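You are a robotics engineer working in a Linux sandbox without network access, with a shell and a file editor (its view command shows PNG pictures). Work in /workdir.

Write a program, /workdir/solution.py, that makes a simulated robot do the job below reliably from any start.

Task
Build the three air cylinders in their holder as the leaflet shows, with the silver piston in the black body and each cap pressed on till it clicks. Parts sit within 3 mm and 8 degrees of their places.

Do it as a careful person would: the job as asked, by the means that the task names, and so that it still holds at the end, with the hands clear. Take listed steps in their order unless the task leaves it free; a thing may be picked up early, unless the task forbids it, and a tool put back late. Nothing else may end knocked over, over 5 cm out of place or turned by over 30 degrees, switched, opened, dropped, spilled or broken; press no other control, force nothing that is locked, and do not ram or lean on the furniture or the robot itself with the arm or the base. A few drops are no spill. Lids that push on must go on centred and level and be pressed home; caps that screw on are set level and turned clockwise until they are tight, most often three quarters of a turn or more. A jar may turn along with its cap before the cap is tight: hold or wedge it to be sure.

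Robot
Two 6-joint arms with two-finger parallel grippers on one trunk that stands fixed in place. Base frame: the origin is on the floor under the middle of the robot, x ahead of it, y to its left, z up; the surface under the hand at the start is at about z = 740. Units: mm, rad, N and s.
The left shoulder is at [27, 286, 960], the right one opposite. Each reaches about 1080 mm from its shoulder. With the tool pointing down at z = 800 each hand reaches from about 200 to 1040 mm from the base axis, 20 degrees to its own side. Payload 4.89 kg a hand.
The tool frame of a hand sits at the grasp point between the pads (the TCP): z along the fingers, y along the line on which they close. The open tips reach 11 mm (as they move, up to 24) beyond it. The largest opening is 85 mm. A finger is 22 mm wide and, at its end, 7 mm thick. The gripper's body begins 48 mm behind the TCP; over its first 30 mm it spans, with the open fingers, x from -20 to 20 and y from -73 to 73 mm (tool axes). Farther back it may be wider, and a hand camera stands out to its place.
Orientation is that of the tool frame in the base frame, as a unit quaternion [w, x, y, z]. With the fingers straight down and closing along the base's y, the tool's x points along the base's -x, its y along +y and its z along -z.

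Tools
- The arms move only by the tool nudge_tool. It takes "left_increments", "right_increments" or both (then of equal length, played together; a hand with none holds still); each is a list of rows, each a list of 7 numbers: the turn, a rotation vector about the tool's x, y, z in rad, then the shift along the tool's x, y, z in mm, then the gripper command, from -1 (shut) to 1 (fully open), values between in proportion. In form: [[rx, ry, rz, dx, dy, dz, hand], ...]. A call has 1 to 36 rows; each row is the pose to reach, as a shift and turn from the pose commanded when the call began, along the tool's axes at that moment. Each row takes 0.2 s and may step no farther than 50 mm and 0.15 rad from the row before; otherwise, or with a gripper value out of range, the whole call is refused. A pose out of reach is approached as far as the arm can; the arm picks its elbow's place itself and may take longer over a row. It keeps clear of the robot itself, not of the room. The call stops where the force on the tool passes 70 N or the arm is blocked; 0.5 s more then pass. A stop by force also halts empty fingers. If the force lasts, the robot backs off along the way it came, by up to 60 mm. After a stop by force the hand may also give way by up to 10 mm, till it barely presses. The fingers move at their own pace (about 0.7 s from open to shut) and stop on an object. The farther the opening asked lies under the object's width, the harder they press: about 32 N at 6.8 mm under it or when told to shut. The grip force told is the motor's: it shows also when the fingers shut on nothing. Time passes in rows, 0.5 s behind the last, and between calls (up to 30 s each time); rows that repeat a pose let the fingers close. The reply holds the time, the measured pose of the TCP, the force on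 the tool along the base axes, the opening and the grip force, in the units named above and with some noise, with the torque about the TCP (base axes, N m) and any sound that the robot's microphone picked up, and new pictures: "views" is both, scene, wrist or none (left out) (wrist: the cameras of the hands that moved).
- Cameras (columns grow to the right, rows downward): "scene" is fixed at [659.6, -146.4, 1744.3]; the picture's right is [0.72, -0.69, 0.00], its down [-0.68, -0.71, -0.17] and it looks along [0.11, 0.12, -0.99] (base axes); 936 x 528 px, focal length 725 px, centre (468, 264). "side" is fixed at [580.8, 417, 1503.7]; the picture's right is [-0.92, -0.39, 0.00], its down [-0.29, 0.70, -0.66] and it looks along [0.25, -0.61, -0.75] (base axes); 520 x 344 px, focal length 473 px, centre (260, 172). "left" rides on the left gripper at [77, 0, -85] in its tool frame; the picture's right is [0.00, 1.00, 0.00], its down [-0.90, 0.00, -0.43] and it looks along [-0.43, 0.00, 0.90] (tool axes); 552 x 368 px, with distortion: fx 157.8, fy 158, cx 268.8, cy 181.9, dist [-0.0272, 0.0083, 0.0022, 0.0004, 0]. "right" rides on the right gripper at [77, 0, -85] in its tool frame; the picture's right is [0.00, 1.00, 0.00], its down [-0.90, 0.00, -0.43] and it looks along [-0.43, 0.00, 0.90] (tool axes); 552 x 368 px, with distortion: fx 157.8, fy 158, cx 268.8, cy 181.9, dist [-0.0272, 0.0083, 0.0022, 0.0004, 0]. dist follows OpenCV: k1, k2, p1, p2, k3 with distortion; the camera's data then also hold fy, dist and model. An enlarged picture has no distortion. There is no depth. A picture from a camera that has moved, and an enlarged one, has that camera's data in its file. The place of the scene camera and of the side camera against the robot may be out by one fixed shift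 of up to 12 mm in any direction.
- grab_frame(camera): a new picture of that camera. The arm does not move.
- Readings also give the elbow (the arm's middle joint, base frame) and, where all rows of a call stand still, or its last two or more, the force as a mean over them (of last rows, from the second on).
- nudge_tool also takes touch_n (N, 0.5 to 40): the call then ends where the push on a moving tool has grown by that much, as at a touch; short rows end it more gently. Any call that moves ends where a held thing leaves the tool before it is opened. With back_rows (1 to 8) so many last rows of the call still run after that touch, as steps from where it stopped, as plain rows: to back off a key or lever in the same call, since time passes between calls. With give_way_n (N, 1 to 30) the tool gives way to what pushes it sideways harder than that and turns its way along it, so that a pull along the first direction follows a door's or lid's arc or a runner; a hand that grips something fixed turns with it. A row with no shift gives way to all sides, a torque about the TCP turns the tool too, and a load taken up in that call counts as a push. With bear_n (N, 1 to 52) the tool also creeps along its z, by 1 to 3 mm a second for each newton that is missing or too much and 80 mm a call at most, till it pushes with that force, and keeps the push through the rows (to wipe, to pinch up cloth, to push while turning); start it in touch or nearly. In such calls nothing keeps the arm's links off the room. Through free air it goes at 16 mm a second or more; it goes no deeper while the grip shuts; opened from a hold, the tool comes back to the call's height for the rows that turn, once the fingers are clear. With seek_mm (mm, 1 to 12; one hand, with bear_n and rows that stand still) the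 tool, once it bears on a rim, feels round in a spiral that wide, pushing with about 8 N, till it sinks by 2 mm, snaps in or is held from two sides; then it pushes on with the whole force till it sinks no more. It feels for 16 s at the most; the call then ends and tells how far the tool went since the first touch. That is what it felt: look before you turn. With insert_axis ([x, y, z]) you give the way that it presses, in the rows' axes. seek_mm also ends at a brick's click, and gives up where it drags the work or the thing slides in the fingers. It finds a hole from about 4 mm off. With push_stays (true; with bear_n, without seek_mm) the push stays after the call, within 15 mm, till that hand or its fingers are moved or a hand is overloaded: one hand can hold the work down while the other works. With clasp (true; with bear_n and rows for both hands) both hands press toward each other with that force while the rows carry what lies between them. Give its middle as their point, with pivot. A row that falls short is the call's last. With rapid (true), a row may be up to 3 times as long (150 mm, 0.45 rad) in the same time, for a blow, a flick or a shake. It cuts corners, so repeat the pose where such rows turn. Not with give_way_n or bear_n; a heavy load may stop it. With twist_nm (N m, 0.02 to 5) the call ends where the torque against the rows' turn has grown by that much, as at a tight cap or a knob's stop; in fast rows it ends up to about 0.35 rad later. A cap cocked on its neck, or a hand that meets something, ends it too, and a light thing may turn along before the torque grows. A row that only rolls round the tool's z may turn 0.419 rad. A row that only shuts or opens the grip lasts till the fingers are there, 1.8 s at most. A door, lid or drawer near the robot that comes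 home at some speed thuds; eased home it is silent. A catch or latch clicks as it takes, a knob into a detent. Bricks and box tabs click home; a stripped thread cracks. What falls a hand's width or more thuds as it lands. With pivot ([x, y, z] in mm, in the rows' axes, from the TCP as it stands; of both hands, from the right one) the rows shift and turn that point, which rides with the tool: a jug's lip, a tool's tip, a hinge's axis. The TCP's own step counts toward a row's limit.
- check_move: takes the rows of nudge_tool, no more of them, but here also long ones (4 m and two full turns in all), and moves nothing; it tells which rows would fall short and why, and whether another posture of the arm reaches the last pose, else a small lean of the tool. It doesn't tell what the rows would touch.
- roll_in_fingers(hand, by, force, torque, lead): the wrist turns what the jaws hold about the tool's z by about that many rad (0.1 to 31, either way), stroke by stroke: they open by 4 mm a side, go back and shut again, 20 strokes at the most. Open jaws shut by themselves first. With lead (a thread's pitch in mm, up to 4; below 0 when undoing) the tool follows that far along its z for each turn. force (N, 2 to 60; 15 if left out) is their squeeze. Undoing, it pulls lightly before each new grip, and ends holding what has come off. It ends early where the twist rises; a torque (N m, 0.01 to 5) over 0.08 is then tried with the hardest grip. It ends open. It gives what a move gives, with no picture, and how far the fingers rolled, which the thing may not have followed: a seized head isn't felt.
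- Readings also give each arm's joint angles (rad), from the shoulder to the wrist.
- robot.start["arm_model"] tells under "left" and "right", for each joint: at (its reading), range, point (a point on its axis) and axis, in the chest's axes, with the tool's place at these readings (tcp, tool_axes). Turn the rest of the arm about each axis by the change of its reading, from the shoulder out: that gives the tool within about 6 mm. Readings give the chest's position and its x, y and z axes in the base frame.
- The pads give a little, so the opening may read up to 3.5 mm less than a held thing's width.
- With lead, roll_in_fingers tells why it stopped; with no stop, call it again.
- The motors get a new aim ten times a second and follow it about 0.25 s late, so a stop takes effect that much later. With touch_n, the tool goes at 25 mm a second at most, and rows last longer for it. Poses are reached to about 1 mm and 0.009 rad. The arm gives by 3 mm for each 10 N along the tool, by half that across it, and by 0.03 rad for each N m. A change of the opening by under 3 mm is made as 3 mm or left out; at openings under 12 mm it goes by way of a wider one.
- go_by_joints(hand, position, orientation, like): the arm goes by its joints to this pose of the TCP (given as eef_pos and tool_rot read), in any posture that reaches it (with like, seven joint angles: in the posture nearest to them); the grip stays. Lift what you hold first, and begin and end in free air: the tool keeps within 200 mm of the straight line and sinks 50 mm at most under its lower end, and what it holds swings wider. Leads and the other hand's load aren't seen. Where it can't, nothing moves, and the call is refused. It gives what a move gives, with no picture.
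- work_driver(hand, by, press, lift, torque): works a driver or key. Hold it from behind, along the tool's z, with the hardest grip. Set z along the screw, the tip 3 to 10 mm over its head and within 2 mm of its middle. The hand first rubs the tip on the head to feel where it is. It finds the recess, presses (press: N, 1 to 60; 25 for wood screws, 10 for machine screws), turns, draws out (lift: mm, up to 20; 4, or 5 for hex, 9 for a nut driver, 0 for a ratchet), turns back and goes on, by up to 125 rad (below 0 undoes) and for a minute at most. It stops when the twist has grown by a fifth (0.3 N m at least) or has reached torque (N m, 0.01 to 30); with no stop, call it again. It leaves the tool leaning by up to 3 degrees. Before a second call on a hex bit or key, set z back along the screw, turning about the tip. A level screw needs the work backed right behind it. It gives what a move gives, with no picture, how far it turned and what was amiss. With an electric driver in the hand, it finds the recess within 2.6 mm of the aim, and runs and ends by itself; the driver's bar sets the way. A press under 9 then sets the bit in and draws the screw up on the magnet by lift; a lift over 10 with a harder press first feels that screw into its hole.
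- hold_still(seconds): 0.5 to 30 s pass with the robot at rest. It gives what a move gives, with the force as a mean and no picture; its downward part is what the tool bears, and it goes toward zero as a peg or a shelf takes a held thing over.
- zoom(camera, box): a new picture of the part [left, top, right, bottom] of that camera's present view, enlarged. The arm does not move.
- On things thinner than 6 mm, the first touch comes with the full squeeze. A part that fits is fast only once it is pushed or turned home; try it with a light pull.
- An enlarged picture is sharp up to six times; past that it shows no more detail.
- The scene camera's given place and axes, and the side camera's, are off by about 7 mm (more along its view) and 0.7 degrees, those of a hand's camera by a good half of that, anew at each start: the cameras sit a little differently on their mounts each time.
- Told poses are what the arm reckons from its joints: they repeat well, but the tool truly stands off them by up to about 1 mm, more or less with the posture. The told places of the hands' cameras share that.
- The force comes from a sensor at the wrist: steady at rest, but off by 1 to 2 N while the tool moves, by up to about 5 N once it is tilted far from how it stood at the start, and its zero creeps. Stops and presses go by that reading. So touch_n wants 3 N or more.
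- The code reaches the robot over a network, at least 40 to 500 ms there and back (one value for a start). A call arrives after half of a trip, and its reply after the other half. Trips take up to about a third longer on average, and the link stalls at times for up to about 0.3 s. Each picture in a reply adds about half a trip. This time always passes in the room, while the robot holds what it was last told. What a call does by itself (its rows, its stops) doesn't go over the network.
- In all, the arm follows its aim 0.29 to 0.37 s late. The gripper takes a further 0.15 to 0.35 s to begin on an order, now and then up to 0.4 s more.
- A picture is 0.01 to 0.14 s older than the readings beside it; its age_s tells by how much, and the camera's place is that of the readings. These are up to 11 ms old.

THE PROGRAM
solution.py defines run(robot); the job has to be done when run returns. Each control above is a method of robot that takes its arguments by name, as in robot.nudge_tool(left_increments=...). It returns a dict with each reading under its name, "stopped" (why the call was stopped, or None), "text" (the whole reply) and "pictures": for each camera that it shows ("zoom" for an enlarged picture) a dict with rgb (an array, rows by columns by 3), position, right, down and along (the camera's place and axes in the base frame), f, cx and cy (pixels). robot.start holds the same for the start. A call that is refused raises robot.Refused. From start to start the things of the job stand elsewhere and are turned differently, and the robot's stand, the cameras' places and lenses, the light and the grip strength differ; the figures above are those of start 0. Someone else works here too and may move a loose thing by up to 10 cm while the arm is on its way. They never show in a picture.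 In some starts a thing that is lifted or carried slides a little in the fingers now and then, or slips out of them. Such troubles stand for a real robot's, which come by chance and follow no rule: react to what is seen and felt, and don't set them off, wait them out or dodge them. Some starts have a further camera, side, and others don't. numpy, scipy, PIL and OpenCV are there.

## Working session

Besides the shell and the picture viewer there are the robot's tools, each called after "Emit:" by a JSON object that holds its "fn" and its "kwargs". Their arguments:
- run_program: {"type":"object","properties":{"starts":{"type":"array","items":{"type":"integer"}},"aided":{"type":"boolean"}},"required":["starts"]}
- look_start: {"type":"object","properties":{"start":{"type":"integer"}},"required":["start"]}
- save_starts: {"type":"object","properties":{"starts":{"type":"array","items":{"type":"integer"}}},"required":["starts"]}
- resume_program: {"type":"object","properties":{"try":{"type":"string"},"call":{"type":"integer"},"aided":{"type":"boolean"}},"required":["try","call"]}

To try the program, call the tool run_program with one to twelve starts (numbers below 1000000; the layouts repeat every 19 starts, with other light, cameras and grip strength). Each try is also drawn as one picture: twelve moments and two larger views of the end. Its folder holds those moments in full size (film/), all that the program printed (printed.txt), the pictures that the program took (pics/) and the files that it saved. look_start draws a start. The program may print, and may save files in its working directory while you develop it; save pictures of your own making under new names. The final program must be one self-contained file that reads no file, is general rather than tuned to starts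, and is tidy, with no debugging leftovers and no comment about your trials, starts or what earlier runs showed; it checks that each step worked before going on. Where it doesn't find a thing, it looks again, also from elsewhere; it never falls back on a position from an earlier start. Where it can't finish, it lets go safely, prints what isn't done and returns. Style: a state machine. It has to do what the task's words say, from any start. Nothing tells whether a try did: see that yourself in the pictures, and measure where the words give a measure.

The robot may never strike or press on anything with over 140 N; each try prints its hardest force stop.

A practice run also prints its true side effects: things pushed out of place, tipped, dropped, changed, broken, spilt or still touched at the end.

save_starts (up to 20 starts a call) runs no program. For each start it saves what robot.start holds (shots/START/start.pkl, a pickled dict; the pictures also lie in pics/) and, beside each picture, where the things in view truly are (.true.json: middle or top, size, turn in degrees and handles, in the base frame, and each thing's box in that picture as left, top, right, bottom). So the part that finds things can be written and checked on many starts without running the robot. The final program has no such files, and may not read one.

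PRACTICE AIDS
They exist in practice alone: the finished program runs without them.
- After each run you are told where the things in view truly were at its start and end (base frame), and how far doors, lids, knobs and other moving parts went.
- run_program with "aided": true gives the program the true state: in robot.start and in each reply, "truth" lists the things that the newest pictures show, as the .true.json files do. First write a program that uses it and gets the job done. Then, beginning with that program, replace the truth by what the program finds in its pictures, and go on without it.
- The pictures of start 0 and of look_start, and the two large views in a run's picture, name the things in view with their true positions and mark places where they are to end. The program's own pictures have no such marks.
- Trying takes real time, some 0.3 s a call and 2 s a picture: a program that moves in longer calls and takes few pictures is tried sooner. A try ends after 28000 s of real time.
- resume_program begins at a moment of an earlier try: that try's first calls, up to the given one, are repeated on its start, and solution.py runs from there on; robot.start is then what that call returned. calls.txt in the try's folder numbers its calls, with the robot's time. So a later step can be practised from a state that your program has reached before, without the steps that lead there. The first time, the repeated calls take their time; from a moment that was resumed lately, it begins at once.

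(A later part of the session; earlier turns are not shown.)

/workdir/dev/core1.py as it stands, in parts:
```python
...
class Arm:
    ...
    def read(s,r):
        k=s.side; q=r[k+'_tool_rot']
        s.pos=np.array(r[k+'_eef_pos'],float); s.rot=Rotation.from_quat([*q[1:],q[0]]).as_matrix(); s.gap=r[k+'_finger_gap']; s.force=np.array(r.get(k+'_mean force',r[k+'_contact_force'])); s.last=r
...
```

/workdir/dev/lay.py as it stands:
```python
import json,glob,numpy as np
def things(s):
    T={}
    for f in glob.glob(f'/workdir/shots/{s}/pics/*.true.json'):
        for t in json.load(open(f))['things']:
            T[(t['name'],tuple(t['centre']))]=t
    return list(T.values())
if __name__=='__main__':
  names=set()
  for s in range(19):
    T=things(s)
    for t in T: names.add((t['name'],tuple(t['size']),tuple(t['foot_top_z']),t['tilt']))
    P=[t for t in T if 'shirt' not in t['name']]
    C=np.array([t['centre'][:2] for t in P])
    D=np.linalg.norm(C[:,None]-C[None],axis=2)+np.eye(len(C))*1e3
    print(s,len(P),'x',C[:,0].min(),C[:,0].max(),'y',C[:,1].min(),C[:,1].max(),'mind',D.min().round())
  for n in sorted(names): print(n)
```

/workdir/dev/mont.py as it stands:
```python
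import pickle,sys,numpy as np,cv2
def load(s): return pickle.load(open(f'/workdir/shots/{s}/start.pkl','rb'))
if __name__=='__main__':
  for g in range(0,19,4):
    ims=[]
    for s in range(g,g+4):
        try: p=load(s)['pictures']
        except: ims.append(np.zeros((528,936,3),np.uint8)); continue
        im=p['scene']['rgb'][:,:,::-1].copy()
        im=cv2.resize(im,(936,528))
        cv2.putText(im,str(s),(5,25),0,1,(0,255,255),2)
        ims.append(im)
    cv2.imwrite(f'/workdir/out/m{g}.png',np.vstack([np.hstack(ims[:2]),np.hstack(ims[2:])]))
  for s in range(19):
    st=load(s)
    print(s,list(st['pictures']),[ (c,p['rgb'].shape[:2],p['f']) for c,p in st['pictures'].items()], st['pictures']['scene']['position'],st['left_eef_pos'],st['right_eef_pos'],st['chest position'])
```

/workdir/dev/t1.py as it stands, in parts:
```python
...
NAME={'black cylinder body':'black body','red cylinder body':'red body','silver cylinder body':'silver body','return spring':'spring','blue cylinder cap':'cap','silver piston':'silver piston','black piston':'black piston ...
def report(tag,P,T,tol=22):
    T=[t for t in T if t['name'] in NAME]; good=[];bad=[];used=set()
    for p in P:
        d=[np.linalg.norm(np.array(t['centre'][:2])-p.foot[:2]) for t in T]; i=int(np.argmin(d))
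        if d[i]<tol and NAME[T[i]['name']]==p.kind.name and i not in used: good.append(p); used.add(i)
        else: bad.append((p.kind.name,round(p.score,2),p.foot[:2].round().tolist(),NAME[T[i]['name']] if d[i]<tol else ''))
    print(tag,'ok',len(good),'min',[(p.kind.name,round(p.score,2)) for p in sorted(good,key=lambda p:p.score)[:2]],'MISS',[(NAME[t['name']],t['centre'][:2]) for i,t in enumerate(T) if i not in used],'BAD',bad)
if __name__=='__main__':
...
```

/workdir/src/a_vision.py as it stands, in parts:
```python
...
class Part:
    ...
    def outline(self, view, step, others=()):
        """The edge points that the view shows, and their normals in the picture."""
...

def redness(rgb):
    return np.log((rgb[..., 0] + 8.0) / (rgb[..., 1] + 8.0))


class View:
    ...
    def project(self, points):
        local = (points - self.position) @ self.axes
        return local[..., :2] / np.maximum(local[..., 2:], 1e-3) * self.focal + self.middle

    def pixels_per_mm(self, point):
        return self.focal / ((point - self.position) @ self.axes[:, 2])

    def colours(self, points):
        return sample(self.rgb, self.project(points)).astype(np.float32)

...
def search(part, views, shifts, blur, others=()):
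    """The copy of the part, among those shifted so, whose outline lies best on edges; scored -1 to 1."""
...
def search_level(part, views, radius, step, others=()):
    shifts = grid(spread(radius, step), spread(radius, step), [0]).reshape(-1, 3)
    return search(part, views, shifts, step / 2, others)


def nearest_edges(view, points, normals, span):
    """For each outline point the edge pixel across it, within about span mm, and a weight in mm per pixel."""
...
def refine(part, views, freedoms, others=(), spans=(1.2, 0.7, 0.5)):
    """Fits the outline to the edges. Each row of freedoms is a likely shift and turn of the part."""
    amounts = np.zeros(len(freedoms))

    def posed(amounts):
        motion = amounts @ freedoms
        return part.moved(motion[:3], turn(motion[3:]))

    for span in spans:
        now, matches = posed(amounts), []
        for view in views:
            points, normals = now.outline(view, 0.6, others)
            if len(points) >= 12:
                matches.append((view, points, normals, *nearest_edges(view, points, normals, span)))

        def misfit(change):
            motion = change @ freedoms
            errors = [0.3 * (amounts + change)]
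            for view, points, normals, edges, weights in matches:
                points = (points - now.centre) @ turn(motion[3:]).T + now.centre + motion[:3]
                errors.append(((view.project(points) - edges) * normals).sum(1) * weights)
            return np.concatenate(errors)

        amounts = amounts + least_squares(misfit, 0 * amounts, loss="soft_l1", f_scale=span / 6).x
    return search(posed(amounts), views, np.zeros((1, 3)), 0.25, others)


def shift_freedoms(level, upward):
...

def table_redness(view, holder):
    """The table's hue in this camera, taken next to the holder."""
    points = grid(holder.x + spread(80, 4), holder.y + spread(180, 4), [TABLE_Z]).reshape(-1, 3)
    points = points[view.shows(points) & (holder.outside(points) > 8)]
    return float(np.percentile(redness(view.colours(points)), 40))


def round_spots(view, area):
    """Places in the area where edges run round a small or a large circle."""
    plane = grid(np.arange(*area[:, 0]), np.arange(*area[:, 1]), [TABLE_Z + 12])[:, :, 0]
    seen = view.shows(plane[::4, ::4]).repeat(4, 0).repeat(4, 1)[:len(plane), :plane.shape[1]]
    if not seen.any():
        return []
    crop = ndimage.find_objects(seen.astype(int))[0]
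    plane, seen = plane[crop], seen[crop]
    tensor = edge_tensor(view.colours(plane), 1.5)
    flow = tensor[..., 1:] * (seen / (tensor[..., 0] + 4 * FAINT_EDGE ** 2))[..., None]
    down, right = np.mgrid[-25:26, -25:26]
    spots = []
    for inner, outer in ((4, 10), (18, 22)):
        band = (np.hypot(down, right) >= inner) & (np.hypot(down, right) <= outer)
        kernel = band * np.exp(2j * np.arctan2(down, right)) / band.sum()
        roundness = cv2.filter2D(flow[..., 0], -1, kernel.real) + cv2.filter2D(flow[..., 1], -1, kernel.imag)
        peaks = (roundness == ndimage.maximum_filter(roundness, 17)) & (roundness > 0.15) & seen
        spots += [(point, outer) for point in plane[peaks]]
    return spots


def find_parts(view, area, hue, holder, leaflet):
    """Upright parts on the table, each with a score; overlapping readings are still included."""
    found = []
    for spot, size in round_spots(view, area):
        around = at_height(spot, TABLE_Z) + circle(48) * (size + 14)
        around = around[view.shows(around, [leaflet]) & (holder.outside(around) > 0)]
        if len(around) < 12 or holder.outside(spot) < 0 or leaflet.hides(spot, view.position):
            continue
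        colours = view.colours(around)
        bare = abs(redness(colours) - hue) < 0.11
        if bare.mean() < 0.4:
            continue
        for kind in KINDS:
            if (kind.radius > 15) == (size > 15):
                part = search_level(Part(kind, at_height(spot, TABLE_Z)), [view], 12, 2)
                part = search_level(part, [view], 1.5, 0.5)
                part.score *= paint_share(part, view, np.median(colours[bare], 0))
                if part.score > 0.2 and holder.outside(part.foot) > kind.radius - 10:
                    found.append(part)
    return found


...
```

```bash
    P=best_readings([p for l in L if l['tag']=='scenez' for p in find_parts(View(l['pic']),WORK_AREA,hue,h,lf)])
    print(h,c,lf,hue,t1-t0,t2-t1,time.time()-t2); report(run,P,things(s))
  for s in range(19):
    v=View(load(s)['pictures']['scene']); h,c=find_holder(v,WORK_AREA.mean(0),(270,570),2,spread(.5,.035)); lf=find_leaflet(v,h); hue=table_redness(v,h)
    report(f'{s} leaf {lf.x-h.x:.0f} {lf.y-h.y:.0f} {lf.yaw:.2f}',best_readings(find_parts(v,WORK_AREA,hue,h,lf)),things(s),30)
E
cd ../dev; python t1.py
```

```text
/dev/vda        252G  1.8G   80G   3% /
Holder(x=np.float64(832.0), y=np.float64(-150.0), yaw=np.float64(0.0)) 1.0514754056930542 Leaflet(x=np.float64(974.0), y=np.float64(-130.0), yaw=np.float64(0.02)) 0.0730251744389534 0.23063445091247559 1.1508572101593018 3.069765567779541
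004_start0 ok 11 min [('spring', 0.7), ('spring', 0.72)] MISS [('silver body', [913.0, -159.0])] BAD [('spring', 0.91, [904.0, -150.0], 'silver body'), ('silver piston', 0.51, [690.0, 381.0], ''), ('silver piston', 0.38, [911.0, -163.0], 'silver body'), ('silver piston', 0.38, [900.0, 341.0], ''), ('spring', 0.38, [785.0, -136.0], ''), ('silver piston', 0.38, [866.0, 98.0], 'red body'), ('silver piston', 0.37, [912.0, 313.0], ''), ('silver piston', 0.35, [987.0, -343.0], ''), ('spring', 0.35, [676.0, 402.0], ''), ('spring', 0.34, [856.0, -26.0], ''), ('spring', 0.34, [975.0, 96.0], 'black piston'), ('spring', 0.33, [710.0, 426.0], ''), ('spring', 0.33, [682.0, -146.0], 'black piston'), ('silver piston', 0.33, [977.0, 78.0], ''), ('silver piston', 0.32, [608.0, 214.0], ''), ('spring', 0.32, [977.0, 108.0], 'black piston'), ('spring', 0.3, [1014.0, -362.0], ''), ('spring', 0.3, [738.0, -116.0], ''), ('silver body', 0.3, [581.0, -220.0], ''), ('spring', 0.29, [595.0, 342.0], ''), ('spring', 0.28, [789.0, -80.0], ''), ('spring', 0.28, [596.0, 284.0], ''), ('spring', 0.28, [596.0, 396.0], ''), ('silver piston', 0.27, [888.0, -180.0], ''), ('silver body', 0.27, [946.0, -196.0], ''), ('spring', 0.27, [852.0, -271.0], ''), ('spring', 0.27, [609.0, 188.0], ''), ('silver piston', 0.27, [610.0, 324.0], ''), ('spring', 0.26, [593.0, 4.0], ''), ('silver piston', 0.26, [608.0, 109.0], ''), ('silver piston', 0.26, [608.0, 235.0], ''), ('silver piston', 0.26, [940.0, 372.0], ''), ('silver piston', 0.25, [610.0, 398.0], ''), ('spring', 0.25, [748.0, 418.0], ''), ('spring', 0.25, [809.0, -27.0], ''), ('silver piston', 0.25, [608.0, 71.0], ''), ('spring', 0.25, [593.0, -38.0], ''), ('silver piston', 0.24, [662.0, 324.0], ''), ('spring', 0.24, [594.0, 51.0], ''), ('silver piston', 0.24, [610.0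, 283.0], ''), ('silver piston', 0.23, [949.0, -4.0], ''), ('silver piston', 0.23, [606.0, -270.0], ''), ('silver piston', 0.22, [590.0, -246.0], ''), ('spring', 0.22, [594.0, 306.0], ''), ('silver body', 0.22, [949.0, 332.0], ''), ('silver piston', 0.22, [590.0, -60.0], ''), ('silver body', 0.22, [1006.0, 214.0], ''), ('spring', 0.21, [881.0, -106.0], ''), ('spring', 0.21, [594.0, 209.0], ''), ('spring', 0.21, [593.0, -17.0], ''), ('spring', 0.21, [594.0, 168.0], ''), ('silver body', 0.2, [670.0, -167.0], ''), ('spring', 0.2, [850.0, -448.0], 'spring'), ('spring', 0.2, [956.0, -60.0], ''), ('silver body', 0.2, [890.0, -206.0], '')]
Holder(x=np.float64(840.0), y=np.float64(-14.0), yaw=np.float64(0.0)) 0.9966629147529602 Leaflet(x=np.float64(961.0), y=np.float64(-62.0), yaw=np.float64(-0.04)) 0.08004273474216461 0.179612398147583 0.7675166130065918 3.076963186264038
004_start1 ok 12 min [('spring', 0.61), ('spring', 0.64)] MISS [] BAD [('silver piston', 0.54, [974.0, 147.0], ''), ('spring', 0.4, [943.0, 10.0], ''), ('silver piston', 0.39, [1057.0, 144.0], ''), ('spring', 0.37, [1072.0, 141.0], ''), ('silver piston', 0.37, [862.0, 350.0], ''), ('silver piston', 0.37, [1084.0, 139.0], ''), ('spring', 0.34, [597.0, -189.0], ''), ('spring', 0.34, [884.0, -119.0], ''), ('silver piston', 0.33, [1042.0, 330.0], ''), ('spring', 0.31, [594.0, 154.0], ''), ('spring', 0.31, [975.0, 134.0], ''), ('spring', 0.3, [884.0, 8.0], ''), ('spring', 0.3, [611.0, -354.0], ''), ('spring', 0.29, [613.0, -561.0], ''), ('silver body', 0.29, [582.0, -166.0], ''), ('silver piston', 0.29, [610.0, -231.0], ''), ('spring', 0.29, [610.0, 110.0], ''), ('silver piston', 0.29, [599.0, -366.0], ''), ('spring', 0.29, [857.0, 111.0], ''), ('silver piston', 0.29, [814.0, -139.0], ''), ('spring', 0.29, [1018.0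, 162.0], ''), ('silver piston', 0.29, [930.0, 330.0], ''), ('silver piston', 0.29, [1098.0, 330.0], ''), ('spring', 0.29, [863.0, -204.0], ''), ('spring', 0.28, [608.0, 166.0], ''), ('spring', 0.28, [613.0, -524.0], ''), ('spring', 0.28, [610.0, -6.0], ''), ('spring', 0.27, [884.0, 71.0], ''), ('spring', 0.27, [598.0, -306.0], ''), ('spring', 0.27, [836.0, 248.0], ''), ('spring', 0.26, [1003.0, 348.0], ''), ('silver piston', 0.26, [610.0, -142.0], ''), ('silver piston', 0.26, [610.0, 138.0], ''), ('silver piston', 0.26, [610.0, -439.0], ''), ('silver piston', 0.26, [598.0, -542.0], ''), ('spring', 0.25, [942.0, -83.0], ''), ('spring', 0.25, [610.0, -52.0], ''), ('silver piston', 0.25, [610.0, 68.0], ''), ('spring', 0.25, [612.0, -248.0], ''), ('spring', 0.25, [944.0, -54.0], ''), ('silver body', 0.24, [898.0, -14.0], ''), ('spring', 0.24, [612.0, -547.0], ''), ('spring', 0.24, [612.0, -372.0], ''), ('spring', 0.24, [612.0, -492.0], ''), ('spring', 0.24, [936.0, -132.0], ''), ('spring', 0.23, [886.0, -62.0], ''), ('spring', 0.23, [733.0, -556.0], ''), ('spring', 0.23, [923.0, 350.0], ''), ('silver piston', 0.23, [906.0, -50.0], ''), ('silver piston', 0.23, [962.0, -268.0], ''), ('silver piston', 0.22, [798.0, -288.0], ''), ('spring', 0.22, [852.0, -313.0], ''), ('silver piston', 0.22, [967.0, -290.0], ''), ('spring', 0.22, [976.0, 164.0], ''), ('spring', 0.22, [730.0, 100.0], 'black piston'), ('silver piston', 0.22, [856.0, -190.0], 'spring'), ('spring', 0.21, [1076.0, -356.0], ''), ('spring', 0.21, [648.0, -95.0], ''), ('spring', 0.21, [1064.0, 350.0], ''), ('silver piston', 0.21, [800.0, 118.0], ''), ('spring', 0.21, [675.0, -58.0], ''), ('silver body', 0.21, [624.0, -310.0], ''), ('silver piston', 0.2, [932.0, -250.0], ''), ('silver piston', 0.2, [652.0, -112.0], ''),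 ('silver piston', 0.2, [1022.0, -327.0], ''), ('spring', 0.2, [917.0, -59.0], '')]
Holder(x=np.float64(838.0), y=np.float64(-168.0), yaw=np.float64(0.0)) 1.0678755044937134 Leaflet(x=np.float64(974.0), y=np.float64(-136.0), yaw=np.float64(0.0)) 0.060259245336055756 0.1607799530029297 0.7050237655639648 4.4778594970703125
004_start5 ok 12 min [('silver piston', 0.68), ('spring', 0.69)] MISS [] BAD [('silver body', 0.67, [758.0, 411.0], ''), ('spring', 0.51, [599.0, 10.0], ''), ('silver piston', 0.48, [898.0, 322.0], ''), ('silver piston', 0.46, [918.0, 373.0], ''), ('silver piston', 0.39, [922.0, 340.0], ''), ('silver piston', 0.38, [685.0, -102.0], ''), ('silver piston', 0.37, [912.0, 295.0], ''), ('spring', 0.37, [770.0, 74.0], ''), ('spring', 0.37, [790.0, -114.0], ''), ('spring', 0.37, [717.0, 420.0], ''), ('spring', 0.36, [862.0, -289.0], ''), ('silver piston', 0.35, [936.0, -404.0], ''), ('spring', 0.35, [601.0, -25.0], ''), ('silver piston', 0.34, [754.0, 380.0], ''), ('spring', 0.34, [911.0, 88.0], ''), ('silver piston', 0.34, [788.0, -174.0], ''), ('silver piston', 0.34, [599.0, -706.0], ''), ('spring', 0.33, [596.0, 30.0], ''), ('spring', 0.33, [728.0, 386.0], ''), ('spring', 0.33, [772.0, 96.0], 'black piston'), ('silver piston', 0.33, [888.0, -136.0], ''), ('silver piston', 0.33, [705.0, 411.0], ''), ('spring', 0.33, [603.0, -622.0], ''), ('silver piston', 0.32, [600.0, -369.0], ''), ('spring', 0.31, [810.0, -44.0], ''), ('spring', 0.31, [862.0, -46.0], ''), ('silver piston', 0.31, [993.0, 60.0], ''), ('silver piston', 0.3, [597.0, 204.0], ''), ('silver piston', 0.3, [598.0, 50.0], ''), ('spring', 0.3, [730.0, 412.0], ''), ('spring', 0.3, [706.0, -396.0], ''), ('silver piston', 0.29, [592.0, -49.0], ''), ('spring', 0.29, [618.0, -712.0], ''), ('spring', 0.29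, [684.0, 311.0], ''), ('spring', 0.29, [599.0, 249.0], ''), ('silver piston', 0.29, [774.0, 58.0], ''), ('spring', 0.29, [603.0, -508.0], ''), ('silver body', 0.28, [630.0, 78.0], ''), ('spring', 0.28, [823.0, -285.0], ''), ('spring', 0.28, [617.0, -575.0], ''), ('spring', 0.28, [614.0, 188.0], ''), ('spring', 0.28, [790.0, 128.0], ''), ('silver piston', 0.28, [937.0, 318.0], ''), ('spring', 0.28, [618.0, 119.0], ''), ('spring', 0.27, [602.0, -572.0], ''), ('silver piston', 0.27, [910.0, 106.0], 'silver piston'), ('spring', 0.27, [792.0, -58.0], 'spring'), ('spring', 0.27, [790.0, -535.0], ''), ('silver piston', 0.27, [696.0, 290.0], ''), ('silver piston', 0.27, [600.0, -492.0], ''), ('silver piston', 0.27, [940.0, 384.0], ''), ('silver piston', 0.27, [598.0, -422.0], ''), ('silver piston', 0.26, [788.0, -20.0], ''), ('spring', 0.26, [845.0, -27.0], ''), ('silver piston', 0.26, [958.0, 69.0], ''), ('spring', 0.26, [616.0, -300.0], ''), ('spring', 0.26, [602.0, -636.0], ''), ('silver piston', 0.25, [651.0, 402.0], ''), ('silver piston', 0.25, [784.0, 30.0], ''), ('spring', 0.25, [656.0, 372.0], ''), ('spring', 0.25, [770.0, 245.0], ''), ('silver piston', 0.25, [596.0, 368.0], ''), ('spring', 0.25, [893.0, -155.0], ''), ('spring', 0.25, [994.0, -332.0], ''), ('spring', 0.24, [600.0, 392.0], ''), ('spring', 0.24, [810.0, 38.0], ''), ('silver piston', 0.24, [853.0, -12.0], ''), ('spring', 0.24, [614.0, 169.0], ''), ('spring', 0.24, [792.0, -190.0], ''), ('spring', 0.24, [618.0, -356.0], ''), ('spring', 0.24, [600.0, 352.0], ''), ('spring', 0.24, [684.0, 332.0], ''), ('spring', 0.24, [617.0, 54.0], ''), ('silver piston', 0.24, [596.0, 282.0], ''), ('silver piston', 0.23, [597.0, -92.0], ''), ('spring', 0.23, [617.0, -638.0], ''), ('spring', 0.23, [601.0, -65.0], ''), ('spring',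 0.23, [581.0, -476.0], ''), ('silver piston', 0.23, [598.0, 229.0], ''), ('spring', 0.23, [896.0, -222.0], ''), ('silver piston', 0.23, [600.0, -313.0], ''), ('silver piston', 0.23, [680.0, 290.0], ''), ('spring', 0.23, [600.0, -181.0], ''), ('spring', 0.23, [600.0, 310.0], ''), ('spring', 0.23, [728.0, -134.0], ''), ('spring', 0.22, [616.0, -152.0], ''), ('spring', 0.22, [562.0, -504.0], ''), ('silver piston', 0.22, [730.0, 70.0], ''), ('silver piston', 0.22, [600.0, -404.0], ''), ('silver piston', 0.22, [845.0, 18.0], ''), ('silver piston', 0.22, [600.0, -539.0], ''), ('silver piston', 0.22, [596.0, -437.0], ''), ('spring', 0.22, [600.0, -232.0], ''), ('spring', 0.22, [896.0, -125.0], ''), ('silver piston', 0.22, [961.0, -110.0], ''), ('silver piston', 0.22, [658.0, 353.0], ''), ('spring', 0.22, [616.0, -422.0], ''), ('silver piston', 0.22, [728.0, 89.0], ''), ('spring', 0.22, [736.0, -114.0], ''), ('spring', 0.21, [947.0, -385.0], ''), ('silver piston', 0.21, [794.0, 195.0], ''), ('silver piston', 0.21, [756.0, -521.0], ''), ('spring', 0.21, [672.0, 300.0], ''), ('spring', 0.21, [674.0, -364.0], 'black piston'), ('spring', 0.21, [602.0, -678.0], ''), ('spring', 0.21, [716.0, -437.0], ''), ('spring', 0.21, [614.0, 268.0], ''), ('spring', 0.21, [891.0, -266.0], ''), ('spring', 0.21, [602.0, -170.0], ''), ('silver piston', 0.21, [692.0, -408.0], ''), ('spring', 0.21, [616.0, 306.0], ''), ('spring', 0.21, [604.0, -593.0], ''), ('spring', 0.21, [952.0, 394.0], ''), ('spring', 0.21, [720.0, 169.0], ''), ('silver piston', 0.21, [596.0, 81.0], ''), ('silver piston', 0.21, [600.0, -154.0], ''), ('spring', 0.21, [657.0, 168.0], ''), ('spring', 0.2, [832.0, 168.0], ''), ('spring', 0.2, [848.0, 264.0], '')]
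0 leaf 142 20 0.02 ok 10 min [('silver piston', 0.46), ('spring', 0.78)] MISS [('black piston', [968.0, 110.0]), ('spring', [871.0, -445.0])] BAD [('silver body', 0.61, [861.0, -429.0], 'spring'), ('silver body', 0.6, [958.0, 116.0], 'black piston'), ('spring', 0.76, [638.0, -174.0], 'silver piston'), ('spring', 0.64, [628.0, -319.0], ''), ('spring', 0.58, [575.0, -262.0], ''), ('spring', 0.55, [566.0, -222.0], ''), ('black piston', 0.46, [582.0, -221.0], ''), ('spring', 0.48, [682.0, -148.0], 'black piston'), ('silver piston', 0.44, [988.0, -348.0], ''), ('silver piston', 0.43, [900.0, 339.0], ''), ('silver piston', 0.42, [550.0, -228.0], ''), ('spring', 0.43, [690.0, 390.0], ''), ('silver piston', 0.41, [894.0, -184.0], ''), ('spring', 0.41, [599.0, -304.0], ''), ('spring', 0.41, [606.0, -317.0], ''), ('black piston', 0.37, [648.0, -274.0], ''), ('black piston', 0.37, [646.0, -316.0], ''), ('silver piston', 0.36, [976.0, 81.0], 'black piston'), ('spring', 0.36, [996.0, 96.0], ''), ('silver piston', 0.36, [656.0, 338.0], ''), ('silver piston', 0.35, [908.0, 314.0], ''), ('silver piston', 0.35, [882.0, -128.0], ''), ('spring', 0.35, [990.0, -19.0], ''), ('silver piston', 0.35, [629.0, -339.0], ''), ('spring', 0.34, [946.0, -0.0], ''), ('spring', 0.34, [711.0, 428.0], ''), ('silver piston', 0.33, [942.0, -64.0], 'cap'), ('silver piston', 0.33, [609.0, -187.0], ''), ('silver piston', 0.33, [882.0, -163.0], ''), ('spring', 0.32, [590.0, -152.0], ''), ('black piston', 0.32, [582.0, -202.0], ''), ('spring', 0.32, [593.0, 32.0], ''), ('silver piston', 0.32, [884.0, 6.0], ''), ('spring', 0.32, [642.0, -147.0], 'black piston'), ('silver piston', 0.32, [901.0, 4.0], ''), ('silver body', 0.32, [597.0, -274.0], ''), ('spring', 0.32, [681.0, 338.0], ''), ('silver body', 0.32, [952.0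, 332.0], ''), ('spring', 0.31, [594.0, 343.0], ''), ('spring', 0.31, [606.0, -236.0], ''), ('spring', 0.31, [950.0, -154.0], ''), ('spring', 0.31, [784.0, -71.0], ''), ('silver piston', 0.31, [610.0, 258.0], ''), ('silver piston', 0.3, [609.0, 214.0], ''), ('silver piston', 0.3, [910.0, -114.0], ''), ('spring', 0.3, [627.0, -276.0], ''), ('silver piston', 0.3, [676.0, 390.0], ''), ('spring', 0.29, [746.0, 420.0], ''), ('spring', 0.29, [880.0, -145.0], ''), ('spring', 0.29, [806.0, -22.0], ''), ('silver piston', 0.29, [659.0, -98.0], 'spring'), ('spring', 0.29, [793.0, -84.0], ''), ('silver piston', 0.29, [984.0, -333.0], ''), ('cap', 0.29, [872.0, 360.0], ''), ('spring', 0.29, [896.0, 276.0], ''), ('spring', 0.28, [872.0, -27.0], ''), ('spring', 0.28, [664.0, 319.0], ''), ('spring', 0.28, [611.0, 346.0], ''), ('spring', 0.28, [610.0, 188.0], ''), ('spring', 0.28, [744.0, 280.0], ''), ('silver body', 0.27, [620.0, 384.0], ''), ('spring', 0.27, [836.0, 76.0], ''), ('spring', 0.27, [594.0, 286.0], ''), ('spring', 0.27, [591.0, 50.0], ''), ('spring', 0.27, [860.0, -26.0], ''), ('spring', 0.26, [949.0, -136.0], ''), ('spring', 0.26, [591.0, -62.0], ''), ('spring', 0.26, [592.0, -114.0], ''), ('spring', 0.26, [610.0, 288.0], ''), ('spring', 0.26, [592.0, 306.0], ''), ('spring', 0.26, [672.0, 292.0], ''), ('silver piston', 0.26, [654.0, -158.0], 'black piston'), ('silver piston', 0.26, [932.0, 215.0], ''), ('spring', 0.26, [956.0, -50.0], 'cap'), ('black piston', 0.25, [645.0, -292.0], ''), ('spring', 0.25, [590.0, 92.0], ''), ('spring', 0.25, [947.0, -186.0], ''), ('spring', 0.25, [608.0, -172.0], ''), ('silver body', 0.25, [604.0, -342.0], ''), ('spring', 0.25, [976.0, 96.0], 'black piston'), ('silver body', 0.24, [1084.0, 214.0], ''), ('silver body', 0.24, [551.0, -300.0],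 ''), ('silver piston', 0.24, [567.0, -279.0], ''), ('silver piston', 0.24, [595.0, 159.0], ''), ('spring', 0.24, [766.0, 276.0], ''), ('silver piston', 0.24, [684.0, 287.0], ''), ('spring', 0.24, [784.0, -138.0], 'cap'), ('spring', 0.23, [616.0, -246.0], ''), ('spring', 0.23, [820.0, 72.0], ''), ('black piston', 0.23, [588.0, -48.0], ''), ('spring', 0.23, [722.0, 288.0], ''), ('spring', 0.23, [608.0, -5.0], ''), ('spring', 0.23, [650.0, 188.0], ''), ('spring', 0.22, [592.0, 142.0], ''), ('silver piston', 0.22, [896.0, 306.0], ''), ('spring', 0.22, [611.0, 302.0], ''), ('silver piston', 0.22, [590.0, -97.0], ''), ('silver body', 0.22, [934.0, -105.0], ''), ('silver body', 0.21, [763.0, -156.0], ''), ('silver piston', 0.21, [610.0, -30.0], ''), ('silver piston', 0.21, [938.0, -201.0], ''), ('spring', 0.21, [952.0, 87.0], 'black piston'), ('black piston', 0.21, [587.0, -24.0], ''), ('spring', 0.21, [792.0, -120.0], 'cap'), ('silver piston', 0.21, [940.0, 10.0], ''), ('spring', 0.21, [767.0, 186.0], ''), ('silver piston', 0.21, [920.0, -172.0], 'silver body'), ('spring', 0.21, [833.0, 274.0], ''), ('silver body', 0.2, [672.0, -300.0], '')]
< truncated lines 9-24 >
...('silver body', 0.31, [747.0, -422.0], ''), ('silver piston', 0.31, [784.0, -421.0], ''), ('spring', 0.31, [737.0, -566.0], ''), ('silver body', 0.31, [576.0, -565.0], ''), ('spring', 0.3, [990.0, -632.0], ''), ('silver piston', 0.3, [920.0, 312.0], ''), ('silver piston', 0.3, [766.0, -200.0], ''), ('silver piston', 0.3, [854.0, -578.0], ''), ('spring', 0.3, [790.0, 26.0], ''), ('silver piston', 0.3, [709.0, -410.0], ''), ('spring', 0.29, [606.0, -454.0], ''), ('silver piston', 0.29, [818.0, 60.0], ''), ('spring', 0.29, [715.0, -275.0], ''), ('silver piston', 0.29, [860.0, -530.0], ''), ('spring', 0.29, [1061.0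, 306.0], ''), ('spring', 0.29, [621.0, 272.0], ''), ('spring', 0.29, [786.0, -359.0], ''), ('silver piston', 0.29, [748.0, -266.0], ''), ('silver piston', 0.29, [610.0, -480.0], ''), ('spring', 0.29, [852.0, -542.0], ''), ('spring', 0.29, [801.0, -516.0], ''), ('silver piston', 0.29, [706.0, -629.0], ''), ('spring', 0.28, [586.0, -518.0], ''), ('silver piston', 0.28, [754.0, -678.0], ''), ('silver piston', 0.28, [888.0, -566.0], ''), ('silver piston', 0.28, [875.0, 74.0], ''), ('spring', 0.28, [682.0, 394.0], ''), ('spring', 0.28, [612.0, -388.0], ''), ('spring', 0.28, [872.0, -572.0], ''), ('spring', 0.28, [717.0, -704.0], ''), ('silver piston', 0.28, [902.0, 312.0], ''), ('silver piston', 0.27, [994.0, -217.0], ''), ('silver piston', 0.27, [560.0, -545.0], ''), ('silver piston', 0.27, [772.0, -316.0], ''), ('silver piston', 0.27, [814.0, -616.0], ''), ('spring', 0.27, [674.0, -450.0], ''), ('spring', 0.27, [758.0, -501.0], ''), ('silver piston', 0.27, [980.0, 312.0], ''), ('spring', 0.27, [702.0, -282.0], ''), ('spring', 0.27, [805.0, -582.0], ''), ('spring', 0.26, [802.0, -60.0], ''), ('spring', 0.26, [992.0, 114.0], ''), ('silver piston', 0.26, [828.0, -600.0], ''), ('spring', 0.26, [1008.0, 280.0], ''), ('spring', 0.26, [984.0, 10.0], ''), ('spring', 0.26, [711.0, -648.0], ''), ('spring', 0.25, [908.0, -564.0], ''), ('spring', 0.25, [612.0, -516.0], ''), ('spring', 0.25, [733.0, 385.0], ''), ('silver piston', 0.25, [593.0, -508.0], ''), ('spring', 0.25, [993.0, -59.0], ''), ('spring', 0.25, [711.0, -213.0], ''), ('spring', 0.25, [768.0, -368.0], ''), ('silver piston', 0.25, [905.0, 408.0], ''), ('spring', 0.25, [825.0, -472.0], ''), ('spring', 0.25, [687.0, -536.0], ''), ('silver piston', 0.24, [621.0, 410.0], ''), ('spring', 0.24, [860.0, 134.0], ''), ('spring', 0.24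, [697.0, -382.0], ''), ('silver piston', 0.24, [550.0, -630.0], ''), ('spring', 0.24, [959.0, -610.0], ''), ('silver body', 0.24, [968.0, -576.0], ''), ('spring', 0.24, [928.0, -42.0], 'black piston'), ('silver body', 0.23, [626.0, -222.0], ''), ('silver piston', 0.23, [720.0, -718.0], ''), ('spring', 0.23, [597.0, 238.0], ''), ('silver body', 0.23, [688.0, -305.0], ''), ('silver piston', 0.23, [791.0, -472.0], ''), ('silver piston', 0.23, [692.0, 384.0], ''), ('spring', 0.23, [620.0, 86.0], ''), ('silver piston', 0.22, [1068.0, 284.0], ''), ('spring', 0.22, [986.0, -173.0], ''), ('spring', 0.22, [629.0, -564.0], ''), ('silver body', 0.22, [1096.0, 254.0], ''), ('silver body', 0.22, [874.0, -198.0], ''), ('spring', 0.22, [757.0, -46.0], ''), ('spring', 0.22, [816.0, -436.0], ''), ('spring', 0.22, [1050.0, 280.0], ''), ('spring', 0.22, [938.0, 306.0], ''), ('silver piston', 0.22, [736.0, -664.0], ''), ('spring', 0.22, [984.0, 72.0], ''), ('spring', 0.22, [880.0, -456.0], ''), ('silver body', 0.22, [689.0, -596.0], ''), ('silver piston', 0.22, [868.0, -444.0], ''), ('spring', 0.21, [951.0, -52.0], ''), ('silver piston', 0.21, [703.0, 376.0], ''), ('spring', 0.21, [880.0, -444.0], ''), ('spring', 0.21, [616.0, -320.0], ''), ('silver body', 0.21, [1008.0, 310.0], ''), ('spring', 0.21, [853.0, 282.0], ''), ('silver piston', 0.21, [971.0, -209.0], ''), ('spring', 0.21, [782.0, -438.0], ''), ('spring', 0.2, [888.0, -431.0], ''), ('silver piston', 0.2, [816.0, 430.0], ''), ('silver body', 0.2, [1093.0, 312.0], ''), ('silver body', 0.2, [730.0, 337.0], ''), ('spring', 0.2, [912.0, 284.0], ''), ('spring', 0.2, [986.0, -156.0], '')]
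17 leaf 124 -36 0.02 ok 6 min [('silver body', 0.83), ('red body', 0.95)] MISS [('black piston', [683.0, -111.0]), ('spring', [1024.0, 174.0]), ('silver piston', [1010.0, 118.0]), ('spring', [685.0, -396.0]), ('black piston', [848.0, -470.0]), ('spring', [814.0, -387.0])] BAD [('silver body', 0.73, [833.0, -480.0], 'black piston'), ('silver body', 0.63, [670.0, -122.0], 'black piston'), ('silver body', 0.61, [1003.0, 158.0], 'spring'), ('silver body', 0.6, [674.0, -409.0], 'spring'), ('silver body', 0.53, [994.0, 99.0], 'silver piston'), ('silver body', 0.52, [800.0, -396.0], 'spring'), ('spring', 0.72, [598.0, -178.0], ''), ('black piston', 0.61, [586.0, -368.0], ''), ('black body', 0.45, [659.0, 390.0], ''), ('spring', 0.6, [1012.0, 122.0], 'silver piston'), ('silver piston', 0.55, [584.0, -558.0], ''), ('black piston', 0.45, [586.0, 2.0], ''), ('spring', 0.5, [708.0, -147.0], 'cap'), ('black piston', 0.44, [655.0, 363.0], ''), ('spring', 0.48, [646.0, 422.0], ''), ('black piston', 0.42, [610.0, -366.0], ''), ('spring', 0.47, [585.0, -491.0], ''), ('silver piston', 0.45, [966.0, -372.0], ''), ('silver piston', 0.42, [759.0, -32.0], 'black body'), ('silver piston', 0.41, [963.0, -359.0], ''), ('spring', 0.4, [786.0, -154.0], 'silver body'), ('silver piston', 0.4, [862.0, 78.0], 'red body'), ('black piston', 0.38, [636.0, 350.0], ''), ('silver piston', 0.38, [582.0, -504.0], ''), ('spring', 0.38, [768.0, -128.0], 'silver body'), ('silver body', 0.37, [612.0, 378.0], ''), ('spring', 0.37, [902.0, 408.0], ''), ('silver piston', 0.37, [599.0, -389.0], ''), ('spring', 0.36, [600.0, 216.0], ''), ('silver piston', 0.36, [1018.0, -378.0], ''), ('silver piston', 0.36, [1046.0, -381.0], ''), ('spring', 0.35, [574.0, 24.0], ''), ('silver piston', 0.35, [692.0, -213.0], ''), ('spring',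 0.35, [658.0, 327.0], ''), ('spring', 0.34, [889.0, 373.0], ''), ('silver piston', 0.34, [876.0, 62.0], ''), ('silver piston', 0.34, [956.0, 57.0], ''), ('spring', 0.34, [956.0, 80.0], ''), ('spring', 0.34, [628.0, -184.0], ''), ('silver piston', 0.32, [894.0, 344.0], ''), ('silver piston', 0.32, [712.0, -160.0], 'cap'), ('silver piston', 0.32, [668.0, 318.0], ''), ('silver body', 0.32, [610.0, 432.0], ''), ('spring', 0.31, [769.0, -50.0], ''), ('spring', 0.31, [774.0, -206.0], ''), ('spring', 0.31, [930.0, 62.0], ''), ('spring', 0.31, [600.0, 352.0], ''), ('spring', 0.29, [602.0, -566.0], ''), ('black piston', 0.29, [585.0, 41.0], ''), ('silver piston', 0.29, [818.0, 106.0], ''), ('spring', 0.29, [780.0, 3.0], 'black body'), ('spring', 0.28, [977.0, 78.0], ''), ('spring', 0.28, [1054.0, 102.0], ''), ('silver piston', 0.28, [901.0, 248.0], ''), ('spring', 0.28, [642.0, -188.0], ''), ('spring', 0.27, [600.0, 270.0], ''), ('silver piston', 0.27, [598.0, 246.0], ''), ('spring', 0.27, [661.0, -144.0], ''), ('silver body', 0.26, [1090.0, -394.0], ''), ('silver piston', 0.25, [772.0, -190.0], ''), ('spring', 0.25, [796.0, 9.0], ''), ('silver body', 0.25, [712.0, 282.0], ''), ('spring', 0.25, [760.0, -190.0], ''), ('spring', 0.25, [628.0, -364.0], ''), ('spring', 0.24, [636.0, 407.0], ''), ('spring', 0.24, [910.0, 384.0], ''), ('spring', 0.24, [600.0, 322.0], ''), ('silver piston', 0.23, [920.0, 375.0], ''), ('spring', 0.23, [600.0, 291.0], ''), ('silver body', 0.22, [608.0, -150.0], ''), ('black body', 0.22, [700.0, 358.0], ''), ('silver piston', 0.22, [1070.0, 94.0], ''), ('spring', 0.22, [880.0, 95.0], 'red body'), ('silver body', 0.21, [930.0, 246.0], ''), ('spring', 0.21, [931.0, -286.0], ''), ('spring', 0.2, [756.0, 306.0], ''), ('silver piston', 0.2, [880.0, 304.0], '')]
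18 leaf 76 12 -0.10 ok 8 min [('silver piston', 0.31), ('silver body', 0.65)] MISS [('black piston', [735.0, -191.0]), ('spring', [829.0, 118.0]), ('spring', [876.0, -390.0]), ('spring', [685.0, -66.0])] BAD [('silver body', 0.68, [738.0, -182.0], 'black piston'), ('silver body', 0.63, [690.0, -60.0], 'spring'), ('silver body', 0.61, [748.0, 235.0], 'silver piston'), ('silver body', 0.59, [831.0, 124.0], 'spring'), ('silver body', 0.54, [877.0, -377.0], 'spring'), ('spring', 0.72, [696.0, -470.0], ''), ('black piston', 0.58, [601.0, -254.0], ''), ('black body', 0.41, [686.0, -422.0], ''), ('spring', 0.59, [680.0, -504.0], ''), ('black piston', 0.51, [776.0, -562.0], ''), ('spring', 0.55, [779.0, 393.0], ''), ('silver piston', 0.5, [790.0, -722.0], ''), ('silver piston', 0.5, [758.0, -562.0], ''), ('silver piston', 0.49, [669.0, -444.0], ''), ('silver piston', 0.48, [754.0, -632.0], ''), ('spring', 0.49, [601.0, -578.0], ''), ('black piston', 0.43, [782.0, 366.0], ''), ('spring', 0.46, [696.0, -510.0], ''), ('spring', 0.46, [799.0, 430.0], ''), ('silver piston', 0.42, [866.0, 64.0], ''), ('spring', 0.43, [800.0, 392.0], ''), ('silver piston', 0.41, [766.0, -698.0], ''), ('silver piston', 0.41, [778.0, -606.0], ''), ('spring', 0.42, [686.0, -334.0], 'black piston'), ('silver piston', 0.41, [708.0, -622.0], ''), ('silver piston', 0.41, [590.0, -296.0], ''), ('spring', 0.41, [814.0, 389.0], ''), ('spring', 0.41, [674.0, -650.0], ''), ('silver piston', 0.4, [605.0, -365.0], ''), ('silver piston', 0.39, [662.0, -410.0], ''), ('silver piston', 0.39, [950.0, 162.0], ''), ('black piston', 0.38, [598.0, 232.0], ''), ('silver piston', 0.38, [730.0, -518.0], ''), ('spring', 0.38, [898.0, -84.0], ''), ('silver piston', 0.38, [774.0, -646.0], ''), ('spring', 0.37, [652.0, -582.0], ''),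 ('spring', 0.37, [902.0, -10.0], ''), ('black piston', 0.37, [598.0, 268.0], ''), ('silver piston', 0.37, [601.0, -337.0], ''), ('silver piston', 0.37, [938.0, 289.0], ''), ('spring', 0.37, [582.0, -590.0], ''), ('silver piston', 0.36, [845.0, 400.0], ''), ('spring', 0.36, [846.0, 145.0], ''), ('silver piston', 0.35, [711.0, -694.0], ''), ('spring', 0.35, [900.0, -42.0], ''), ('spring', 0.35, [590.0, -640.0], ''), ('spring', 0.35, [668.0, -530.0], ''), ('spring', 0.35, [680.0, -517.0], ''), ('spring', 0.35, [650.0, -519.0], ''), ('silver piston', 0.35, [652.0, -675.0], ''), ('spring', 0.34, [776.0, -97.0], ''), ('silver piston', 0.34, [968.0, 227.0], 'black body'), ('spring', 0.34, [735.0, -534.0], ''), ('silver body', 0.34, [626.0, -576.0], ''), ('silver piston', 0.34, [827.0, -252.0], 'silver body'), ('spring', 0.33, [617.0, 286.0], ''), ('silver piston', 0.33, [602.0, -396.0], ''), ('silver piston', 0.33, [804.0, 374.0], ''), ('silver piston', 0.32, [718.0, -442.0], ''), ('spring', 0.32, [906.0, -283.0], ''), ('spring', 0.31, [665.0, -674.0], ''), ('spring', 0.31, [612.0, 310.0], ''), ('silver piston', 0.31, [911.0, -250.0], ''), ('silver piston', 0.3, [811.0, 421.0], ''), ('spring', 0.3, [654.0, -457.0], ''), ('silver piston', 0.3, [872.0, -192.0], ''), ('spring', 0.3, [804.0, -576.0], ''), ('silver piston', 0.3, [692.0, -450.0], ''), ('silver piston', 0.3, [832.0, 370.0], ''), ('spring', 0.29, [806.0, -705.0], ''), ('spring', 0.29, [820.0, 357.0], ''), ('spring', 0.29, [585.0, -605.0], ''), ('silver piston', 0.29, [923.0, -256.0], ''), ('spring', 0.29, [565.0, -609.0], ''), ('silver piston', 0.29, [1090.0, -342.0], ''), ('spring', 0.29, [901.0, 52.0], ''), ('silver piston', 0.29, [758.0, -584.0], ''), ('spring', 0.29, [676.0, -710.0], ''), ('silver piston', 0.28, [902.0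, 406.0], ''), ('silver piston', 0.28, [775.0, -659.0], ''), ('silver piston', 0.28, [752.0, -692.0], ''), ('spring', 0.28, [760.0, 401.0], ''), ('spring', 0.28, [1018.0, 316.0], ''), ('spring', 0.28, [902.0, 26.0], ''), ('black piston', 0.28, [784.0, -624.0], ''), ('silver piston', 0.28, [790.0, -84.0], ''), ('silver piston', 0.27, [791.0, 238.0], ''), ('spring', 0.27, [746.0, -588.0], ''), ('spring', 0.27, [673.0, -489.0], ''), ('spring', 0.27, [932.0, 160.0], ''), ('spring', 0.27, [621.0, -457.0], ''), ('spring', 0.27, [636.0, -610.0], ''), ('silver piston', 0.27, [1014.0, 302.0], ''), ('spring', 0.27, [898.0, -58.0], ''), ('spring', 0.26, [722.0, -576.0], ''), ('silver piston', 0.26, [1010.0, -314.0], ''), ('spring', 0.26, [665.0, -633.0], ''), ('spring', 0.26, [746.0, -646.0], ''), ('silver body', 0.26, [960.0, -302.0], ''), ('silver body', 0.26, [622.0, 337.0], ''), ('spring', 0.26, [1024.0, -328.0], ''), ('silver piston', 0.26, [938.0, -264.0], ''), ('spring', 0.25, [619.0, -440.0], ''), ('silver piston', 0.25, [920.0, 302.0], ''), ('silver piston', 0.25, [605.0, -452.0], ''), ('silver piston', 0.25, [879.0, -180.0], ''), ('silver piston', 0.25, [736.0, -570.0], ''), ('spring', 0.25, [802.0, -31.0], ''), ('silver piston', 0.25, [882.0, 288.0], ''), ('silver body', 0.25, [624.0, -641.0], ''), ('silver piston', 0.25, [652.0, -702.0], ''), ('spring', 0.25, [978.0, 216.0], ''), ('spring', 0.25, [683.0, -617.0], ''), ('silver piston', 0.25, [662.0, 288.0], ''), ('spring', 0.24, [830.0, 416.0], ''), ('silver piston', 0.24, [980.0, 302.0], ''), ('spring', 0.24, [650.0, -546.0], ''), ('silver piston', 0.24, [902.0, -342.0], 'cap'), ('silver body', 0.24, [622.0, 414.0], ''), ('silver piston', 0.24, [750.0, 392.0], ''), ('spring', 0.24, [869.0, 287.0], ''), ('silver body',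 0.24, [990.0, 182.0], ''), ('spring', 0.23, [808.0, 280.0], ''), ('silver piston', 0.23, [594.0, 317.0], ''), ('silver body', 0.23, [629.0, -294.0], ''), ('spring', 0.23, [875.0, -311.0], ''), ('silver body', 0.23, [634.0, -420.0], ''), ('silver piston', 0.23, [923.0, -236.0], ''), ('spring', 0.22, [728.0, -471.0], ''), ('silver body', 0.22, [874.0, 91.0], ''), ('spring', 0.22, [966.0, 315.0], ''), ('silver body', 0.22, [1062.0, 178.0], ''), ('silver piston', 0.22, [712.0, -492.0], ''), ('spring', 0.22, [890.0, -172.0], ''), ('silver body', 0.22, [626.0, -98.0], ''), ('spring', 0.22, [634.0, 312.0], ''), ('silver piston', 0.22, [798.0, 289.0], ''), ('silver piston', 0.21, [771.0, 287.0], ''), ('silver body', 0.21, [1054.0, 324.0], ''), ('spring', 0.21, [661.0, -648.0], ''), ('silver body', 0.21, [719.0, 368.0], ''), ('spring', 0.21, [918.0, 288.0], ''), ('spring', 0.21, [694.0, -394.0], ''), ('spring', 0.21, [592.0, -374.0], ''), ('silver body', 0.21, [626.0, 141.0], ''), ('spring', 0.2, [756.0, 290.0], ''), ('spring', 0.2, [754.0, 314.0], ''), ('spring', 0.2, [649.0, -624.0], ''), ('spring', 0.2, [895.0, -132.0], '')]
```

```bash
cd /workdir/src; python - <<'E'
s=open('a_vision.py').read()
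s=s.replace('''def redness(rgb):
    return np.log((rgb[..., 0] + 8.0) / (rgb[..., 1] + 8.0))
''','''def hue_of(rgb):
    return np.log((rgb[..., ::2] + 8.0) / (rgb[..., 1:2] + 8.0))
''')
s=s.replace('''    return search(posed(amounts), views, np.zeros((1, 3)), 0.25, others)

''','''    return scored(posed(amounts), views, others)


def scored(part, views, others=()):
    """A copy whose score is the share of its outline that runs on sharp edges."""
    shares = []
    for view in views:
        points, normals = part.outline(view, 0.8, others)
        if len(points) < 12:
            shares.append(0.0)
            continue
        scale = view.pixels_per_mm(part.centre)
        slack = 0.4 + 0.6 / scale
        edges, weights = nearest_edges(view, points, normals, slack)
        near = np.linalg.norm(edges - view.project(points), axis=1) < slack * scale
        shares.append(np.mean(near * np.clip(4 * weights * scale - 1.2, 0, 1)))
    return replace(part, score=float(np.mean(shares)))

''')
s=s.replace('''def table_redness(view, holder):''','''def table_hue(view, holder):''')
s=s.replace('''    return float(np.percentile(redness(view.colours(points)), 40))''','''    return np.median(hue_of(view.colours(points)), 0)''')
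s=s.replace('''        bare = abs(redness(colours) - hue) < 0.11
''','''        bare = (abs(hue_of(colours) - hue) < [0.11, 0.13]).all(1)
''')
s=s.replace('''                part = search_level(part, [view], 1.5, 0.5)
''','''                part = scored(search_level(part, [view], 1.5, 0.5), [view])
''')
s=s.replace("part.score > 0.2 and","part.score > 0.3 and")
s=s.replace("(roundness > 0.15)","(roundness > 0.12)")
open('a_vision.py','w').write(s)
s=open('../dev/t1.py').read()
s=s.replace('table_redness','table_hue').replace("'BAD',bad)","'BAD',len(bad),sorted(bad,key=lambda b:-b[1])[:4])").replace("(NAME[t['name']],t['centre'][:2]) for","NAME[t['name']] for").replace("print(h,c,lf,hue,t1-t0,t2-t1,time.time()-t2);","print(hue,time.time()-t2);").replace("for s in range(19):","for s in range(int(sys.argv[1])):")
open('../dev/t1.py','w').write(s)
E
cd ../dev; python t1.py 4 | cut -c1-450
```

```text
[ 0.08 -0.26] 5.9476542472839355
004_start0 ok 11 min [('spring', 0.56), ('spring', 0.56)] MISS ['silver body'] BAD 5 [('silver piston', 0.46, [904.0, -150.0], 'silver body'), ('spring', 0.39, [592.0, -212.0], ''), ('spring', 0.36, [676.0, 402.0], ''), ('silver piston', 0.32, [832.0, 68.0], '')]
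[ 0.08 -0.22] 6.516098737716675
004_start1 ok 12 min [('spring', 0.5), ('spring', 0.52)] MISS [] BAD 72 [('spring', 0.47, [611.0, -354.0], ''), ('silver piston', 0.46, [598.0, -165.0], ''), ('silver piston', 0.43, [974.0, 147.0], ''), ('silver piston', 0.43, [599.0, -366.0], '')]
[ 0.06 -0.24] 7.42424750328064
004_start5 ok 12 min [('spring', 0.41), ('spring', 0.43)] MISS [] BAD 42 [('silver piston', 0.44, [596.0, 13.0], ''), ('silver piston', 0.42, [958.0, -163.0], ''), ('silver piston', 0.41, [788.0, -174.0], ''), ('silver piston', 0.39, [600.0, -369.0], '')]
0 leaf 142 20 0.02 ok 11 min [('spring', 0.32), ('spring', 0.38)] MISS ['silver piston'] BAD 20 [('spring', 0.58, [638.0, -174.0], 'silver piston'), ('spring', 0.51, [659.0, -188.0], 'silver piston'), ('silver piston', 0.48, [629.0, -320.0], ''), ('spring', 0.44, [784.0, -71.0], '')]
1 leaf 121 -48 -0.04 ok 11 min [('spring', 0.4), ('spring', 0.4)] MISS ['silver piston'] BAD 85 [('spring', 0.52, [646.0, -448.0], ''), ('spring', 0.49, [728.0, -112.0], ''), ('silver piston', 0.47, [695.0, 75.0], 'black piston'), ('spring', 0.46, [652.0, -520.0], '')]
2 leaf 139 -12 -0.04 ok 11 min [('spring', 0.41), ('black body', 0.44)] MISS ['spring'] BAD 33 [('silver piston', 0.49, [604.0, -292.0], ''), ('spring', 0.42, [944.0, 124.0], 'silver piston'), ('spring', 0.42, [990.0, 134.0], ''), ('silver piston', 0.39, [989.0, -280.0], '')]
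3 leaf 136 -28 -0.04 ok 10 min [('silver piston', 0.33), ('spring', 0.35)] MISS ['spring', 'spring'] BAD 65 [('silver piston', 0.49, [982.0, -340.0], ''), ('silver piston', 0.47, [744.0, -362.0], 'silver body'), ('spring', 0.47, [632.0, 366.0], ''), ('black piston', 0.46, [593.0, -422.0], '')]
```

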